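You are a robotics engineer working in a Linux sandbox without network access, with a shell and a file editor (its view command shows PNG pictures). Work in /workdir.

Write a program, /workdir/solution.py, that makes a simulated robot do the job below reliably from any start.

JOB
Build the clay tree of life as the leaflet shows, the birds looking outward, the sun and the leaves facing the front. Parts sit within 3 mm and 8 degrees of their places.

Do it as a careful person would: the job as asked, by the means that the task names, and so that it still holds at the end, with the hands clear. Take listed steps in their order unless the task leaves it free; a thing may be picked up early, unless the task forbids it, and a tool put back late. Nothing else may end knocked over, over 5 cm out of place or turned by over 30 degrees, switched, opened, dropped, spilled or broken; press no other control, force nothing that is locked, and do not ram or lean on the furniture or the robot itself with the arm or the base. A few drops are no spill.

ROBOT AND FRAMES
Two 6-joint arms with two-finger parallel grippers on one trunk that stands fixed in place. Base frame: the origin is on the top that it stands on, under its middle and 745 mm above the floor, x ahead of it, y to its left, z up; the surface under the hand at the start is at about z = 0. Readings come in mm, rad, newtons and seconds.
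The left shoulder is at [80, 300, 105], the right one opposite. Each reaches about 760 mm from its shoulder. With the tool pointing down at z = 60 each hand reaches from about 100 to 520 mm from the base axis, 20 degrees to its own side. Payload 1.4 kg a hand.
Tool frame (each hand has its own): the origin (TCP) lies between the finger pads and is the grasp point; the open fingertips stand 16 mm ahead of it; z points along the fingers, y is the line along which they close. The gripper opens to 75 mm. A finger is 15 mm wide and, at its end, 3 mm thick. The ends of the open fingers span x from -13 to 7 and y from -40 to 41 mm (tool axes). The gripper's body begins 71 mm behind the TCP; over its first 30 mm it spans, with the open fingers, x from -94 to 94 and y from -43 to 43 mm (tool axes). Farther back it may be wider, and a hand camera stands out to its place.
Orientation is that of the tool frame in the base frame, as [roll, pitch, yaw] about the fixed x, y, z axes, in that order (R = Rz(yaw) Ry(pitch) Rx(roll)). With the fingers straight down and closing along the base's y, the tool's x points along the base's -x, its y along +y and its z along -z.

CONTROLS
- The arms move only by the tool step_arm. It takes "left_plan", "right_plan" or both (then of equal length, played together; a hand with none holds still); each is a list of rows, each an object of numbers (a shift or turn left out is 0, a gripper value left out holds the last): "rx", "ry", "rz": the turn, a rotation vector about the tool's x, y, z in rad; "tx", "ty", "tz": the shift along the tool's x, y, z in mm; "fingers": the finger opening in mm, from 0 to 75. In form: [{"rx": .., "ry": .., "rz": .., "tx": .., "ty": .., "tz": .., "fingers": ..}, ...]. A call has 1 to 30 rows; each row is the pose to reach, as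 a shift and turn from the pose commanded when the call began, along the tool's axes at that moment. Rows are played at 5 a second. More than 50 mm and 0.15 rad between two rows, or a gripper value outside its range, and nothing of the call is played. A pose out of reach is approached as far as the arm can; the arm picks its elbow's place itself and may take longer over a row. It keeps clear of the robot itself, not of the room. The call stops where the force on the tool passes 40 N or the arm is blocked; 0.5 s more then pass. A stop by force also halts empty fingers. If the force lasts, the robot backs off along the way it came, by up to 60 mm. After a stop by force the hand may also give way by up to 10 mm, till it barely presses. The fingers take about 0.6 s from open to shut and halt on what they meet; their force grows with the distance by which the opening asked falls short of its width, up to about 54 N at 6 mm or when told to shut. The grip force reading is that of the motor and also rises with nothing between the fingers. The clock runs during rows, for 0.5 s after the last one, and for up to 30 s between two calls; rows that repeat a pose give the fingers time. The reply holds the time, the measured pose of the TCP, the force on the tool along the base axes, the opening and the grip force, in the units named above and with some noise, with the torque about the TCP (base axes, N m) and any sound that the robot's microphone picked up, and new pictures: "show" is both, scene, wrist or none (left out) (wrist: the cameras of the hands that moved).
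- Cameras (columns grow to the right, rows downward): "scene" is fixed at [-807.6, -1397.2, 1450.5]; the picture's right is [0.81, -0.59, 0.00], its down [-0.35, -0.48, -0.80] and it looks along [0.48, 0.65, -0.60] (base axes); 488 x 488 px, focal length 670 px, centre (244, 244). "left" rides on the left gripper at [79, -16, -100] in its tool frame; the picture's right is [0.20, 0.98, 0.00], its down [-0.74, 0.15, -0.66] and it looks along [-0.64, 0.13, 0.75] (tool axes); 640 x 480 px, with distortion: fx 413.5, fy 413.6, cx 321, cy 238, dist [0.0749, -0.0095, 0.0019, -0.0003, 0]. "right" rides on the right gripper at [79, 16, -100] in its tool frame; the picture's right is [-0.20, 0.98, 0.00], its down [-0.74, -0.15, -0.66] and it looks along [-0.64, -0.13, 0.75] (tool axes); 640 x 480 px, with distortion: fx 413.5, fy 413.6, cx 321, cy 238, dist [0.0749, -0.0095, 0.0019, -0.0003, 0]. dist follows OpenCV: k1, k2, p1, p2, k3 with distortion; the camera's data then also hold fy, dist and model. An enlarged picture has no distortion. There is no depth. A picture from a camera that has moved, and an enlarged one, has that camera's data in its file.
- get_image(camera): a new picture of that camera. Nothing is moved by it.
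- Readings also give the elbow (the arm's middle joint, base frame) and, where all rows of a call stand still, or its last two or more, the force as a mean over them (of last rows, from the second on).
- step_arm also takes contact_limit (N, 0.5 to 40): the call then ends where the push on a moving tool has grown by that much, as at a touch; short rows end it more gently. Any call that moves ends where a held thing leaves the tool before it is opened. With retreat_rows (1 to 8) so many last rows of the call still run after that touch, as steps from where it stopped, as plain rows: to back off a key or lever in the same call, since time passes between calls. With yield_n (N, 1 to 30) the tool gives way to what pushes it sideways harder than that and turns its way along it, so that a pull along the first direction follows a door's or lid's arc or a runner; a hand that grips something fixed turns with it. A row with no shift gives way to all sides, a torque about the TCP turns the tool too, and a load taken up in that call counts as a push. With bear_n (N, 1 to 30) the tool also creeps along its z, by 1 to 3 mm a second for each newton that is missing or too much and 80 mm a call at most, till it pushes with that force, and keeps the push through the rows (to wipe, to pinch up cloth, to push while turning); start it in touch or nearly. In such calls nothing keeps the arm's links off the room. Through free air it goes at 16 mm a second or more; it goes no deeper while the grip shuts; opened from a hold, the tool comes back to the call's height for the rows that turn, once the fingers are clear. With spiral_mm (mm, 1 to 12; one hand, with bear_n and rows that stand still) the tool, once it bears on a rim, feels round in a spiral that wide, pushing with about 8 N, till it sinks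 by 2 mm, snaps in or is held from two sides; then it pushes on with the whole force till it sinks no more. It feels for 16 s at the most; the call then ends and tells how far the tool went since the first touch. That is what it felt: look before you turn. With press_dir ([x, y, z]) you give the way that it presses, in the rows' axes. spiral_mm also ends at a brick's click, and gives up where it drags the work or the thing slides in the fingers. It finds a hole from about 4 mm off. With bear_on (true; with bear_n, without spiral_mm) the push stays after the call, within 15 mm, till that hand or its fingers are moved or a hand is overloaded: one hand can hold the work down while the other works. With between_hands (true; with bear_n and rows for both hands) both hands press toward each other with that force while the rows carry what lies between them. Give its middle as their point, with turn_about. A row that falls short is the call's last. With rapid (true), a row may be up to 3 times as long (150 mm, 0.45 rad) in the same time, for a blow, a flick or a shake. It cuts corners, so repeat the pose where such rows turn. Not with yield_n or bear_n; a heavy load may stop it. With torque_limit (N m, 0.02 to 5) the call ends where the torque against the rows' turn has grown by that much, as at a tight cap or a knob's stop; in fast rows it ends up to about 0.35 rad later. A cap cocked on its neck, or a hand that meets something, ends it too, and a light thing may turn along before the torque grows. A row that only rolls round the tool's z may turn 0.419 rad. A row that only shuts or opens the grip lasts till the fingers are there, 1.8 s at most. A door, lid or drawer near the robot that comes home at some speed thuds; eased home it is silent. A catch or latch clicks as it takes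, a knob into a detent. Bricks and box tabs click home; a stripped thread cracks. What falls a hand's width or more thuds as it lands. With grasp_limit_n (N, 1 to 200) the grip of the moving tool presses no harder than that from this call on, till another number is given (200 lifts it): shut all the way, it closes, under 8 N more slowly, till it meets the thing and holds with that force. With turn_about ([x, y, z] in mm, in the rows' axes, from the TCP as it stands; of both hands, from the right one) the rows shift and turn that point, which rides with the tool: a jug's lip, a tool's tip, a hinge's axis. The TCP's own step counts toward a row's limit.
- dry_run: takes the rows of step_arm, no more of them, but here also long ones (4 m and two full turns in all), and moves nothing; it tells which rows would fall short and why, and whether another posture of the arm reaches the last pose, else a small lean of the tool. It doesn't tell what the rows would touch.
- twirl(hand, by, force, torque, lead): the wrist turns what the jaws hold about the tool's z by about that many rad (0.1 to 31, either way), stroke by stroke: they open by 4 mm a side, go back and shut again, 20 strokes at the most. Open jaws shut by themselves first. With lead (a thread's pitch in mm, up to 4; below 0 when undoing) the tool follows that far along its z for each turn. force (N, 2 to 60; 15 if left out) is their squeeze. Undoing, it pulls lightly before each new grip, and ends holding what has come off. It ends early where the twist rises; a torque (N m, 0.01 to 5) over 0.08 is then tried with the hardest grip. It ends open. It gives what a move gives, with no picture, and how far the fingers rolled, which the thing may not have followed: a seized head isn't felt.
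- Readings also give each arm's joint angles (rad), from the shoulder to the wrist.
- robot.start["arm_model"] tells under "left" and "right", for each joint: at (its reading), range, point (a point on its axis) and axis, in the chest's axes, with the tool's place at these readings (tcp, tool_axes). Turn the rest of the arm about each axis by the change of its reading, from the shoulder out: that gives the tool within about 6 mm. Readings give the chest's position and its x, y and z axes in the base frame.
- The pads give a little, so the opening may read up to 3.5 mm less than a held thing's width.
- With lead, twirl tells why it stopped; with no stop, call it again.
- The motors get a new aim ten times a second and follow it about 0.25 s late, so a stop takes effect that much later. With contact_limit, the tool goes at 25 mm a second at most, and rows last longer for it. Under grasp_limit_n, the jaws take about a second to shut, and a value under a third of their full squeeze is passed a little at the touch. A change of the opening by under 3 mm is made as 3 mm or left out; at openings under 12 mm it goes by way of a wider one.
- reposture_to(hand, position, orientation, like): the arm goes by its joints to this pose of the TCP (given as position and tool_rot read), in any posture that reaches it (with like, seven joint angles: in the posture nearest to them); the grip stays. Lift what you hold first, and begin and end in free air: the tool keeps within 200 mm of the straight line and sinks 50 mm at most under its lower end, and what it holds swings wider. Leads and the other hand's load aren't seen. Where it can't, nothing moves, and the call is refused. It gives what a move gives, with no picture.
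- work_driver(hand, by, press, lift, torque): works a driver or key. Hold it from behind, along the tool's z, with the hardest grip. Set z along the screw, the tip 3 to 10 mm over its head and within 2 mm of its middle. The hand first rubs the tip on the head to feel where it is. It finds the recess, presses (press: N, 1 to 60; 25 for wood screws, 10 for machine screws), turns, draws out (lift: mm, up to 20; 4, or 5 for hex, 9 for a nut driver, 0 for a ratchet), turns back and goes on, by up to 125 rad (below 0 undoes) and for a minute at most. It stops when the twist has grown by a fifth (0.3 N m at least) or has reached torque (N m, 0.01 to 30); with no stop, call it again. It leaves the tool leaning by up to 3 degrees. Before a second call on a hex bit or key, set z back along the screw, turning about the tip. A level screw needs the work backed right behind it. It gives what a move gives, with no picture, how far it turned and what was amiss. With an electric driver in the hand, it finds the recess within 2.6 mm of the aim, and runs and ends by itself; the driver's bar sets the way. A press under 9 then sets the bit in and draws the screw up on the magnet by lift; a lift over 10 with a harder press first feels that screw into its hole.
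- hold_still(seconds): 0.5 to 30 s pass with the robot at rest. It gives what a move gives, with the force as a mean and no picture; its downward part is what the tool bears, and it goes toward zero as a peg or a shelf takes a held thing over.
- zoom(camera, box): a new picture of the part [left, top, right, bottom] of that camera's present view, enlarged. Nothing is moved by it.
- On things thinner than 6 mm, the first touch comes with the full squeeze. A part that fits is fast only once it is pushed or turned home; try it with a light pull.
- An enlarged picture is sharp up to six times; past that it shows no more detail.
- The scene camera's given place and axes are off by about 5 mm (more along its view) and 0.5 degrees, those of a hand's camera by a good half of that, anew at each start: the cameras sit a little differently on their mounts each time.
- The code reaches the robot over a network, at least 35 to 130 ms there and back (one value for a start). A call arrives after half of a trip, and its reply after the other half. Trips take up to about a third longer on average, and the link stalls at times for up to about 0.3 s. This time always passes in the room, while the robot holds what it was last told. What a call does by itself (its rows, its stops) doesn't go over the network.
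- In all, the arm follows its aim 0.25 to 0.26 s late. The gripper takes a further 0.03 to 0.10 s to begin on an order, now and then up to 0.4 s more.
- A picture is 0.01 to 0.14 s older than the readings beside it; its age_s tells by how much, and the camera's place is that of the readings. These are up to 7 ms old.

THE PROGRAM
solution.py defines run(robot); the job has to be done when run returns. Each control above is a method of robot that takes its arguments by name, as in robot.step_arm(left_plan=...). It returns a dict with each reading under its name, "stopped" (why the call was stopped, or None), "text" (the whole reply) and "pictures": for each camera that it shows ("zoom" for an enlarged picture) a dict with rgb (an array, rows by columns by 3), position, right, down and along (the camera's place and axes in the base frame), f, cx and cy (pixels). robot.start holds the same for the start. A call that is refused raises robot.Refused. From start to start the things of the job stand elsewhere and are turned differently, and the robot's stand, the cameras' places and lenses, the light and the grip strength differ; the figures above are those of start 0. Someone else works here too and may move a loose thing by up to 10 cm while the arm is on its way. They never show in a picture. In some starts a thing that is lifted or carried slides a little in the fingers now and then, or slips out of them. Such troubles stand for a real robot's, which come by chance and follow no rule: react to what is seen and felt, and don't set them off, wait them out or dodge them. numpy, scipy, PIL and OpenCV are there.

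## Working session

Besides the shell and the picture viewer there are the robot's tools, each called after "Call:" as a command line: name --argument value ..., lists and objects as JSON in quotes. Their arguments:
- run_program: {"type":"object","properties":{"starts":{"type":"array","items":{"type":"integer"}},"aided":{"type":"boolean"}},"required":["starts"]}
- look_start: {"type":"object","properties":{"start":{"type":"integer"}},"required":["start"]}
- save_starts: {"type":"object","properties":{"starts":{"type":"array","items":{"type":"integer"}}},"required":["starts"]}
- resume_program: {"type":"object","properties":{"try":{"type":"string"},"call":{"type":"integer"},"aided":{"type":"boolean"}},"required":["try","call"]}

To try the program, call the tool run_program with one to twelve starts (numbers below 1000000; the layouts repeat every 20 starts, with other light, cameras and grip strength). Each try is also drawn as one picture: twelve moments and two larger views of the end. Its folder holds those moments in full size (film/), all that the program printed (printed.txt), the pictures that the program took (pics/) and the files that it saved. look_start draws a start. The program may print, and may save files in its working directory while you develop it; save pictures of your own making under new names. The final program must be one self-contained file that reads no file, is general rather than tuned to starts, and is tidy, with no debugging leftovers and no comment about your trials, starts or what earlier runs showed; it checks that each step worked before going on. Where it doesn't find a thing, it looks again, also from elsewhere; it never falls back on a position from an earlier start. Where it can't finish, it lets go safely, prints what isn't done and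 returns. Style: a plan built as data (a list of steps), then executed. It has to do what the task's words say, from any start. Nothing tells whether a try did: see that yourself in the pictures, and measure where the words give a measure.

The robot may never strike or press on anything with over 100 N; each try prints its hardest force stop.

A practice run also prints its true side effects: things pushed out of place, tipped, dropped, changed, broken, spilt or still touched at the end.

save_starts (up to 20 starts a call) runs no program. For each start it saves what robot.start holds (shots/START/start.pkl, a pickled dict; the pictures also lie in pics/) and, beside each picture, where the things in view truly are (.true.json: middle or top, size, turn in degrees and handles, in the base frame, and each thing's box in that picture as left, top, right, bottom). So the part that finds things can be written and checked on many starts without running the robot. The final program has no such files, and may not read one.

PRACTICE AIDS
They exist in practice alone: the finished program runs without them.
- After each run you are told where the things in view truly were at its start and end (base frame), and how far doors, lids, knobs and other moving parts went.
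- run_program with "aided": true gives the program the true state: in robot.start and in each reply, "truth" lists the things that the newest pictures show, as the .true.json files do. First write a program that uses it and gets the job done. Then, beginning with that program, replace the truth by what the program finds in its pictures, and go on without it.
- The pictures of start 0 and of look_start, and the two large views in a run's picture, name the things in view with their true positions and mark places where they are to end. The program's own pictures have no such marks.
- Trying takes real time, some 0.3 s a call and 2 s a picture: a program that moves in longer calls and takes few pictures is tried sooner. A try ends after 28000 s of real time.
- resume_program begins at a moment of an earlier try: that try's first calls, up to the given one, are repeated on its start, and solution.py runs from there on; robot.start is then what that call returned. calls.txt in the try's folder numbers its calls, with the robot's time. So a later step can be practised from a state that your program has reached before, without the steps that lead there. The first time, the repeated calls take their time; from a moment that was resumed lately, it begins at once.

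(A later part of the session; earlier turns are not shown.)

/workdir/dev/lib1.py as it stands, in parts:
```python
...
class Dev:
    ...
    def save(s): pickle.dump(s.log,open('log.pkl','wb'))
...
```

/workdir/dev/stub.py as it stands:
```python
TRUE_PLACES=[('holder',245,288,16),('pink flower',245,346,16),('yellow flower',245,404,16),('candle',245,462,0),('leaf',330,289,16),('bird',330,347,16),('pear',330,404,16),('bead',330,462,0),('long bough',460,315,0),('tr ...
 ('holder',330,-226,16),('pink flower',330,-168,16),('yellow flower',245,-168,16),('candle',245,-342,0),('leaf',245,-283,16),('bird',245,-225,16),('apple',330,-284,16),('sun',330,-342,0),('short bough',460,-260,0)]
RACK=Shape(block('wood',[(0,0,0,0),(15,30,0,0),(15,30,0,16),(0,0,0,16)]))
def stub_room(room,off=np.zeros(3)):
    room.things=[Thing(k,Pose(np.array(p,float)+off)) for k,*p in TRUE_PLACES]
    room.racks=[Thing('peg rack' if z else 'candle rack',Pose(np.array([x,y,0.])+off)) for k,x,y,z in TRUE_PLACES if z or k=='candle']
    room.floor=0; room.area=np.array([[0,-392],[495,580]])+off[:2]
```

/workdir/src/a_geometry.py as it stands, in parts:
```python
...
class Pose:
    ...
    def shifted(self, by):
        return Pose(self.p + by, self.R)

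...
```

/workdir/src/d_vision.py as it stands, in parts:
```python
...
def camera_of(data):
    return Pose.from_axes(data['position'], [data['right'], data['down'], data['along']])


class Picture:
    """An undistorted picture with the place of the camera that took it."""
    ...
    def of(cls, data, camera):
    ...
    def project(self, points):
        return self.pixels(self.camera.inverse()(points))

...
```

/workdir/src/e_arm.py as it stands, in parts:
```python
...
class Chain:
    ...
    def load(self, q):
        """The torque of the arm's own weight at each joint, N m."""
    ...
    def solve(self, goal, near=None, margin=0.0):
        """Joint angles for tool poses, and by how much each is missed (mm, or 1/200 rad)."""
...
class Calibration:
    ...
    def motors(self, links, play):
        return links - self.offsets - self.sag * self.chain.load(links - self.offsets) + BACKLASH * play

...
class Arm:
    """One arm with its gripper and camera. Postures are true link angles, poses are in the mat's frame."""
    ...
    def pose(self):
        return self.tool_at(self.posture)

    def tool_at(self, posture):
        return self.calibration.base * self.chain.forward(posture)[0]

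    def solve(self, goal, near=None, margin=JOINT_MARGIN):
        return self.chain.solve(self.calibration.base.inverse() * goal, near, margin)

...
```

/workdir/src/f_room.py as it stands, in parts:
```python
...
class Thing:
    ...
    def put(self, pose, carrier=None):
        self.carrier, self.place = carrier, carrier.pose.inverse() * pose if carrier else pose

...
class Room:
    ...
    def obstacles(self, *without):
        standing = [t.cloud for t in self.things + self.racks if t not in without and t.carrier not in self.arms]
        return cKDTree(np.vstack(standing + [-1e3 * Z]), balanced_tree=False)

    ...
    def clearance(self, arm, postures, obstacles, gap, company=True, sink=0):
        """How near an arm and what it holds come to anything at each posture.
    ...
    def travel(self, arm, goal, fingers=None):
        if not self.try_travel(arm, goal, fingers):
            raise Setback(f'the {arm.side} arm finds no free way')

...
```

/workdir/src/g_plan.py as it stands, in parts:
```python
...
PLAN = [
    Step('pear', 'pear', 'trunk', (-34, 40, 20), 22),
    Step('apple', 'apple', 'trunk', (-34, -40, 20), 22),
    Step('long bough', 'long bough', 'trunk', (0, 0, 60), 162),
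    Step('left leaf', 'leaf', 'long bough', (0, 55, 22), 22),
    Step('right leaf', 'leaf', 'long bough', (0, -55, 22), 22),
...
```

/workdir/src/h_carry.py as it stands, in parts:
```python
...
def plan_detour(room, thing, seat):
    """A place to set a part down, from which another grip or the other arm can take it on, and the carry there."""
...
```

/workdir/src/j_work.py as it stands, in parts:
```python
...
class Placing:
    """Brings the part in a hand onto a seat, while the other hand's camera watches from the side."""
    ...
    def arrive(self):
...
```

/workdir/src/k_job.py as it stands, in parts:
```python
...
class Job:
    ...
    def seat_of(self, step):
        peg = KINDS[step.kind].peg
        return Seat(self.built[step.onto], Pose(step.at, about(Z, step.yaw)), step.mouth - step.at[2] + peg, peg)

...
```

```bash
cd /workdir && cat dev/fake.py dev/vt.py dev/t_plan.py dev/ed.py; sed -n '/STEP sun/,$p' runs/014_start6/log.txt | head -14 | cut -c1-200; ls runs/014_start6/film
```

```text
# a kinematic stand-in for the robot, to try planning code offline
from vt import *
class Fake:
    class Refused(Exception): pass
    def __init__(s,n=0):
        s.start=pickle.load(open(f'/workdir/shots/{n}/start.pkl','rb')); s.r=dict(s.start); s.r['text']=''; s.calls=0
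        s.ch={h:Chain(s.start['arm_model'][h],Pose((0,0,105))) for h in('left','right')}
        s.cmd={h:s.ch[h].tool for h in s.ch}; s.q={h:s.ch[h].rest for h in s.ch}
        s.mount={h:s.cmd[h].inverse()*camera_of(s.start['pictures'][h]) for h in s.ch}
    def set(s,h,P):
        s.cmd[h]=P; s.q[h],m=s.ch[h].solve(P,s.q[h]); assert m<1,m
        s.r[h+'_position']=P.p; s.r[h+'_tool_rot']=Rotation.from_matrix(P.R).as_euler('xyz'); s.r[h+'_joint angles']=np.insert(s.q[h],2,0)
    def reposture_to(s,hand,position,orientation,like=None): s.set(hand,Pose(position,Rotation.from_euler('xyz',orientation).as_matrix())); return dict(s.r)
    def step_arm(s,left_plan=None,right_plan=None,**k):
        s.calls+=1
        for h,rows in(('left',left_plan),('right',right_plan)):
            if rows:
                assert len(rows)<=30; c=s.cmd[h]
                for r in rows:
                    P=c*Pose([r['tx'],r['ty'],r['tz']],turn([r['rx'],r['ry'],r['rz']])); assert length(P.p-s.cmd[h].p)<50 and P.angle_to(s.cmd[h])<8.59
                    s.set(h,P)
                    if 'fingers' in r: s.r[h+'_finger_gap']=r['fingers']
        return dict(s.r)
    def get_image(s,camera):
        c=s.cmd[camera]*s.mount[camera]; d=dict(s.start['pictures'][camera],position=c.p,right=c.R[:,0],down=c.R[:,1],along=c.R[:,2]); return dict(pictures={camera:d},text='')
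# dev helpers: load src, draw fits
import glob,pickle,sys,time
from PIL import Image
for _f in sorted(glob.glob('/workdir/src/[a-y]_*.py')): exec(compile(open(_f).read(),_f,'exec'))
np.set_printoptions(precision=2,suppress=True,linewidth=190)
def views(run): return {v['i']:v for v in pickle.load(open(f'/tmp/views_{run}.pkl','rb'))}
def pic(v): return Picture(v['rgb'],(v['f'],v['fy']),(v['cx'],v['cy']),Pose(v['p'],v['R']))
def draw(p,things,others=(),label='',crop=True,size=370,flip=True,focus=None):
    im=np.ascontiguousarray(np.clip(p.rgb,0,255).astype(np.uint8)); os_=[Outline(p,s,T,others,focus or WHOLE,250) for s,T in things]
    uv=np.concatenate([o.uv for o in os_]) if os_ else np.zeros((0,2))
    lo,hi=np.zeros(2),p.size*1.
    if crop and len(uv): lo=np.maximum(uv.min(0)-20,0); hi=np.minimum(uv.max(0)+20,p.size)
    lo=lo.astype(int); hi=hi.astype(int); k=size/max(hi-lo) if crop else size/p.size[0]
    im=cv2.resize(im[lo[1]:hi[1],lo[0]:hi[0]],None,fx=k,fy=k,interpolation=cv2.INTER_CUBIC if k>1 else cv2.INTER_AREA)
    for o in os_:
        if not len(o.uv): continue
        off,sure=find_edges(p,o,2)
        for u,e,s in zip((o.uv-lo)*k,off,sure):
            cv2.circle(im,(int(u[0]*16-8),int(u[1]*16-8)),12,(0,255,0) if abs(e)<1.2 and s>.1 else (255,255,0) if s>.1 else (255,0,255),-1,cv2.LINE_AA,4)
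    if flip: im=np.ascontiguousarray(im[::-1,::-1])
    cv2.putText(im,label,(3,12),0,.42,(255,255,255),1); return im
def mont(ims,W=1500,out='/tmp/m.png'):
    x=y=h=0; M=np.zeros((8000,W,3),np.uint8)
    for i in ims:
        if x+i.shape[1]>W: x=0;y+=h;h=0
        M[y:y+i.shape[0],x:x+i.shape[1]]=i; x+=i.shape[1]+2; h=max(h,i.shape[0]+2)
    Image.fromarray(M[:y+h]).save(out)
TRUE=dict(left={'holder':(245,288,25),'pink flower':(245,346,25),'yellow flower':(245,404,25),'candle':(245,462,9),'leaf':(330,289,25),'bird':(330,347,25),'pear':(330,404,25),'bead':(330,462,9),'long bough':(460,315,9),'trunk':(330,95,9)},
 right={'holder':(330,-226,25),'pink flower':(330,-168,25),'yellow flower':(245,-168,25),'candle':(245,-342,9),'leaf':(245,-283,25),'bird':(245,-225,25),'apple':(330,-284,25),'sun':(330,-342,9),'short bough':(460,-260,9),'trunk':(330,95,9)})
import os,json
def runlog(run):
    L=pickle.load(open(f'/workdir/runs/{run}/log.pkl','rb')); P=[e for e in L if e['t']=='pic']
    F=sorted(glob.glob(f'/workdir/runs/{run}/pics/*.png'),key=lambda f:int(os.path.basename(f).split('_')[0]))
    for e,f in zip(P[::-1],F[::-1]): e['file']=f
    return L
def rgb_of(run,e):
    return np.array(Image.open(e['file']).convert('RGB'))
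def picture(run,e): 
    p=Picture.of(dict(e['data'],rgb=rgb_of(run,e)),Pose(e['p'],e['R'])); p.call=e['call']; return p
import sys; sys.path.insert(0,'/workdir/dev')
from fake import *
import vt; exec(open('/workdir/dev/stub.py').read())
robot=Fake(); arms=[Arm(robot,s) for s in('left','right')]; room=Room(arms); stub_room(room)
for a in arms: a.calibration.values[20]=-9/15; a.calibration.slide([0,0])
named={'trunk':room.things[9]}
def show(name,c,seat,dt):
    g=c.grasp; z=g.up; pitch=np.degrees(np.arccos(-z[2])); yw=lambda g:round(np.degrees(np.arctan2(-g.R[0,1],g.R[1,1]))); th=c.thing
    ob=room.obstacles(th); e=c.arm.tool_at(c.arrival).shifted(-(seat.rise+HOVER)*Z)
    fr=[round(room.clearance(c.arm,c.arm.solve(P)[0],ob,c.width+SLACK,company=False)[0],1) for P in (th.pose*g,e)]
    print(f'{name:20}{c.cost:.1f}',th.pose.p[:2].round(),c.arm.side,'yaw',yw(th.pose*g),'->',yw(e),'pitch',round(pitch),'roll',round(np.degrees(np.arcsin(g.R[2,1]))),'w',c.width,'free',*fr,round(dt,1))
for st in PLAN:
    seat=Seat(named[st.onto],Pose(st.at,about(Z,st.yaw)),st.mouth-st.at[2]+KINDS[st.kind].peg,KINDS[st.kind].peg); t=time.time()
    cs=[plan_carry(room,th,th.pose,seat) for th in room.things if th.kind==st.kind and not th.seat]; c=min(cs,key=lambda c:c.cost); th=c.thing
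    if c.cost==np.inf:
        stop,c=plan_detour(room,th,seat); show(' detour',c,stop,time.time()-t); th.put(stop.pose()); c=plan_carry(room,th,th.pose,seat)
    show(st.name,c,seat,time.time()-t)
    th.put(seat.pose(),seat.support); th.seat=seat; named[st.name]=th
def rep(path,*pairs):
    path='/workdir/'+path; s=open(path).read()
    for a,b in zip(pairs[::2],pairs[1::2]):
        assert s.count(a)==1,(s.count(a),a); s=s.replace(a,b)
    open(path,'w').write(s)
[427] STEP sun
[427] TAKE sun [330.7 -341.4  -0. ] right yaw 90 -> 90 pitch 5 cost 5.60
[428]   sweep right 27 off [0.2 2.4 -3.7]
[429]  fit#485 sun 0.71 d [-0.6 -0.8 -0. ] [0.  0. -0.1]
[430]   inch right off [1.1 1.7 -2.1] deg 0.91 F [-0.2 -0.9 -0.5]
[431]   inch right off [-0.  1.4 -0.2] deg 0.63 F [-0.5 -0.4 -0.3]
[432]   fingers 0 gap 13.70 force 16.90
[433]   inch right off [-0.7 0.7 1. ] deg 0.32 F [-0.9 -0.4 -1.9]
[434]  fit#487 sun 0.74 d [0.6 0.3 -0. ] [0. -0.  0.3]
[435] Traceback (most recent call last):
  File "solution.py", line 1857, in run
    note('STEP',step.name); job.carry_out(step); save_state(job,str(n+1))
                            ~~~~~~~~~~~~~^^^^^^
  File "solution.py", line 1758, in carry_out
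00_0s.png
01_52s.png
02_82s.png
03_121s.png
04_209s.png
05_272s.png
06_393s.png
07_498s.png
08_700s.png
09_977s.png
10_1087s.png
11_1218s.png
```

```bash
cd /workdir/dev && cat >> vt.py <<'E'
def load_job(path,robot=None):
    class U(pickle.Unpickler):
        def persistent_load(s,k): return robot if k=='robot' else np.zeros((480,640,3),np.uint8) if k=='rgb' else globals()[k]
    return U(open('/workdir/runs/'+path,'rb')).load()[1]
E
cat > /tmp/t1.py <<'E'
import sys; sys.path.insert(0,'/workdir/dev')
from vt import *
job=load_job('014_start6/state_11.pkl'); room=job.room
def sweep(self,P,fingers=None):
    print('sweep',self.side,len(P),'\n',self.posture,'\n',P[::max(1,len(P)//8)],P[-1],'\n tool',self.tool_at(P[-1]).p,'free',room.clearance(self,P,room.obstacles(),75).round())
    self.motors=self.calibration.motors(P[-1],self.play)
Arm.sweep=sweep
st=PLAN[11]; seat=job.seat_of(st); th=[t for t in room.things if t.kind=='sun'][0]
stop,c=plan_detour(room,th,seat); print(stop.pose().p)
room.travel(c.arm,c.start,30); c.arm.motors=c.arm.calibration.motors(c.arm.solve((th.pose*c.grasp).shifted(28*Z))[0],c.arm.play); th.put(th.pose.shifted(28*Z),c.arm); c.arm.held=th; c.arm.gap=13
print(room.arms[0].chain.low,room.arms[0].chain.high)
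Placing(room,c,stop).arrive()
E
python3 /tmp/t1.py
```

```text
[240.   -12.06   0.  ]
sweep right 27 
 [ 0.71  0.5   1.09  1.18  0.83 -0.98] 
 [[ 0.71  0.46  1.08  1.18  0.83 -0.98]
 [ 0.63  0.36  1.14  1.19  0.9  -1.05]
 [ 0.52  0.25  1.26  1.19  0.99 -1.14]
 [ 0.4   0.15  1.37  1.2   1.09 -1.24]
 [ 0.29  0.04  1.48  1.21  1.19 -1.34]
 [ 0.18 -0.07  1.59  1.22  1.29 -1.43]
 [ 0.06 -0.17  1.71  1.23  1.38 -1.53]
 [-0.05 -0.28  1.82  1.24  1.48 -1.63]
 [-0.05 -0.09  1.87  1.24  1.48 -1.63]] [-0.05  0.03  1.9   1.24  1.48 -1.63] 
 tool [ 330.4  -346.66   94.71] free [ 34.  50.  36.  27.  26.  33.  46.  62.  68.  78.  91. 106. 128. 132. 134. 126. 112.  99.  86.  71.  57.  54.  40.  38.  36.  35.  34.]
[-2.58 -1.54  0.03 -1.54  0.03 -2.06] [3.02 2.06 3.05 1.54 3.11 2.06]
sweep left 11 
 [ 1.83 -0.42  2.17  1.38  2.44  1.57] 
 [[ 1.83 -0.42  2.17  1.38  2.44  1.57]
 [ 1.81 -0.35  2.12  1.38  2.44  1.59]
 [ 1.8  -0.28  2.06  1.38  2.44  1.62]
 [ 1.79 -0.2   2.01  1.38  2.44  1.64]
 [ 1.78 -0.13  1.96  1.38  2.43  1.67]
 [ 1.76 -0.06  1.9   1.38  2.43  1.7 ]
 [ 1.75  0.02  1.85  1.38  2.43  1.72]
 [ 1.74  0.09  1.8   1.38  2.43  1.75]
 [ 1.73  0.17  1.75  1.38  2.43  1.77]
 [ 1.71  0.24  1.69  1.38  2.43  1.8 ]
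 [ 1.71  0.24  1.69  1.38  2.43  1.8 ]] [1.71 0.24 1.69 1.38 2.43 1.8 ] 
 tool [113.01 -11.99 109.44] free [ 69.  80.  91. 102. 114. 120. 116. 110. 102.  93.  93.]
sweep right 30 
 [-0.04  0.04  1.97  1.16  1.48 -1.61] 
 [[-0.04  0.01  1.96  1.16  1.48 -1.61]
 [ 0.08 -0.04  1.9   1.15  1.48 -1.5 ]
 [ 0.25 -0.05  1.83  1.14  1.49 -1.33]
 [ 0.42 -0.06  1.76  1.13  1.49 -1.15]
 [ 0.59 -0.08  1.69  1.12  1.49 -0.98]
 [ 0.76 -0.09  1.62  1.11  1.5  -0.81]
 [ 0.93 -0.1   1.55  1.09  1.5  -0.64]
 [ 1.05 -0.06  1.51  1.09  1.5  -0.53]
 [ 1.05  0.1   1.55  1.09  1.5  -0.53]
 [ 1.05  0.26  1.59  1.09  1.5  -0.53]] [ 1.05  0.37  1.62  1.09  1.5  -0.53] 
 tool [240.   -13.06  59.91] free [21. 21. 36. 48. 55. 63. 71. 79. 87. 95. 89. 71. 54. 40. 33. 37. 40. 39. 47. 46. 39. 31. 26. 22. 16. 16. 22. 20. 20. 12.]
```

View /workdir/runs/014_start6/film/11_1218s.png

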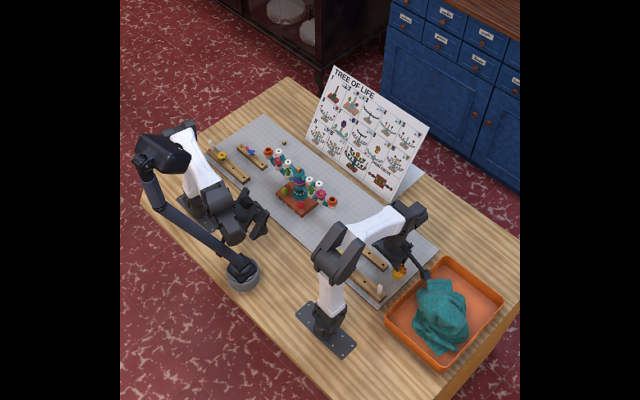

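```bash
cd /workdir/dev && cat > /tmp/t2.py <<'E'
import sys; sys.path.insert(0,'/workdir/dev')
from vt import *
s=pickle.load(open('/workdir/shots/6/start.pkl','rb'))['pictures']['scene']
p=Picture.of(s,camera_of(s)); im=cv2.resize(s['rgb'],None,fx=3,fy=3,interpolation=cv2.INTER_CUBIC)
for x in (-100,-50,0,50,100):
    for y in (-100,-50,0,50,100):
        u=p.project(np.array([[x,y,0.]]))[0]*3; cv2.circle(im,tuple(u.astype(int)),3,(255,0,0) if (x,y)==(0,0) else (0,255,0),-1)
for z in range(50,700,50):
    u=p.project(np.array([[0,0,z*1.]]))[0]*3; cv2.circle(im,tuple(u.astype(int)),3,(255,255,0),-1)
Image.fromarray(im[350:1150,0:800]).save('/tmp/m.png')
E
python3 /tmp/t2.py
```

```text
(no output)
```

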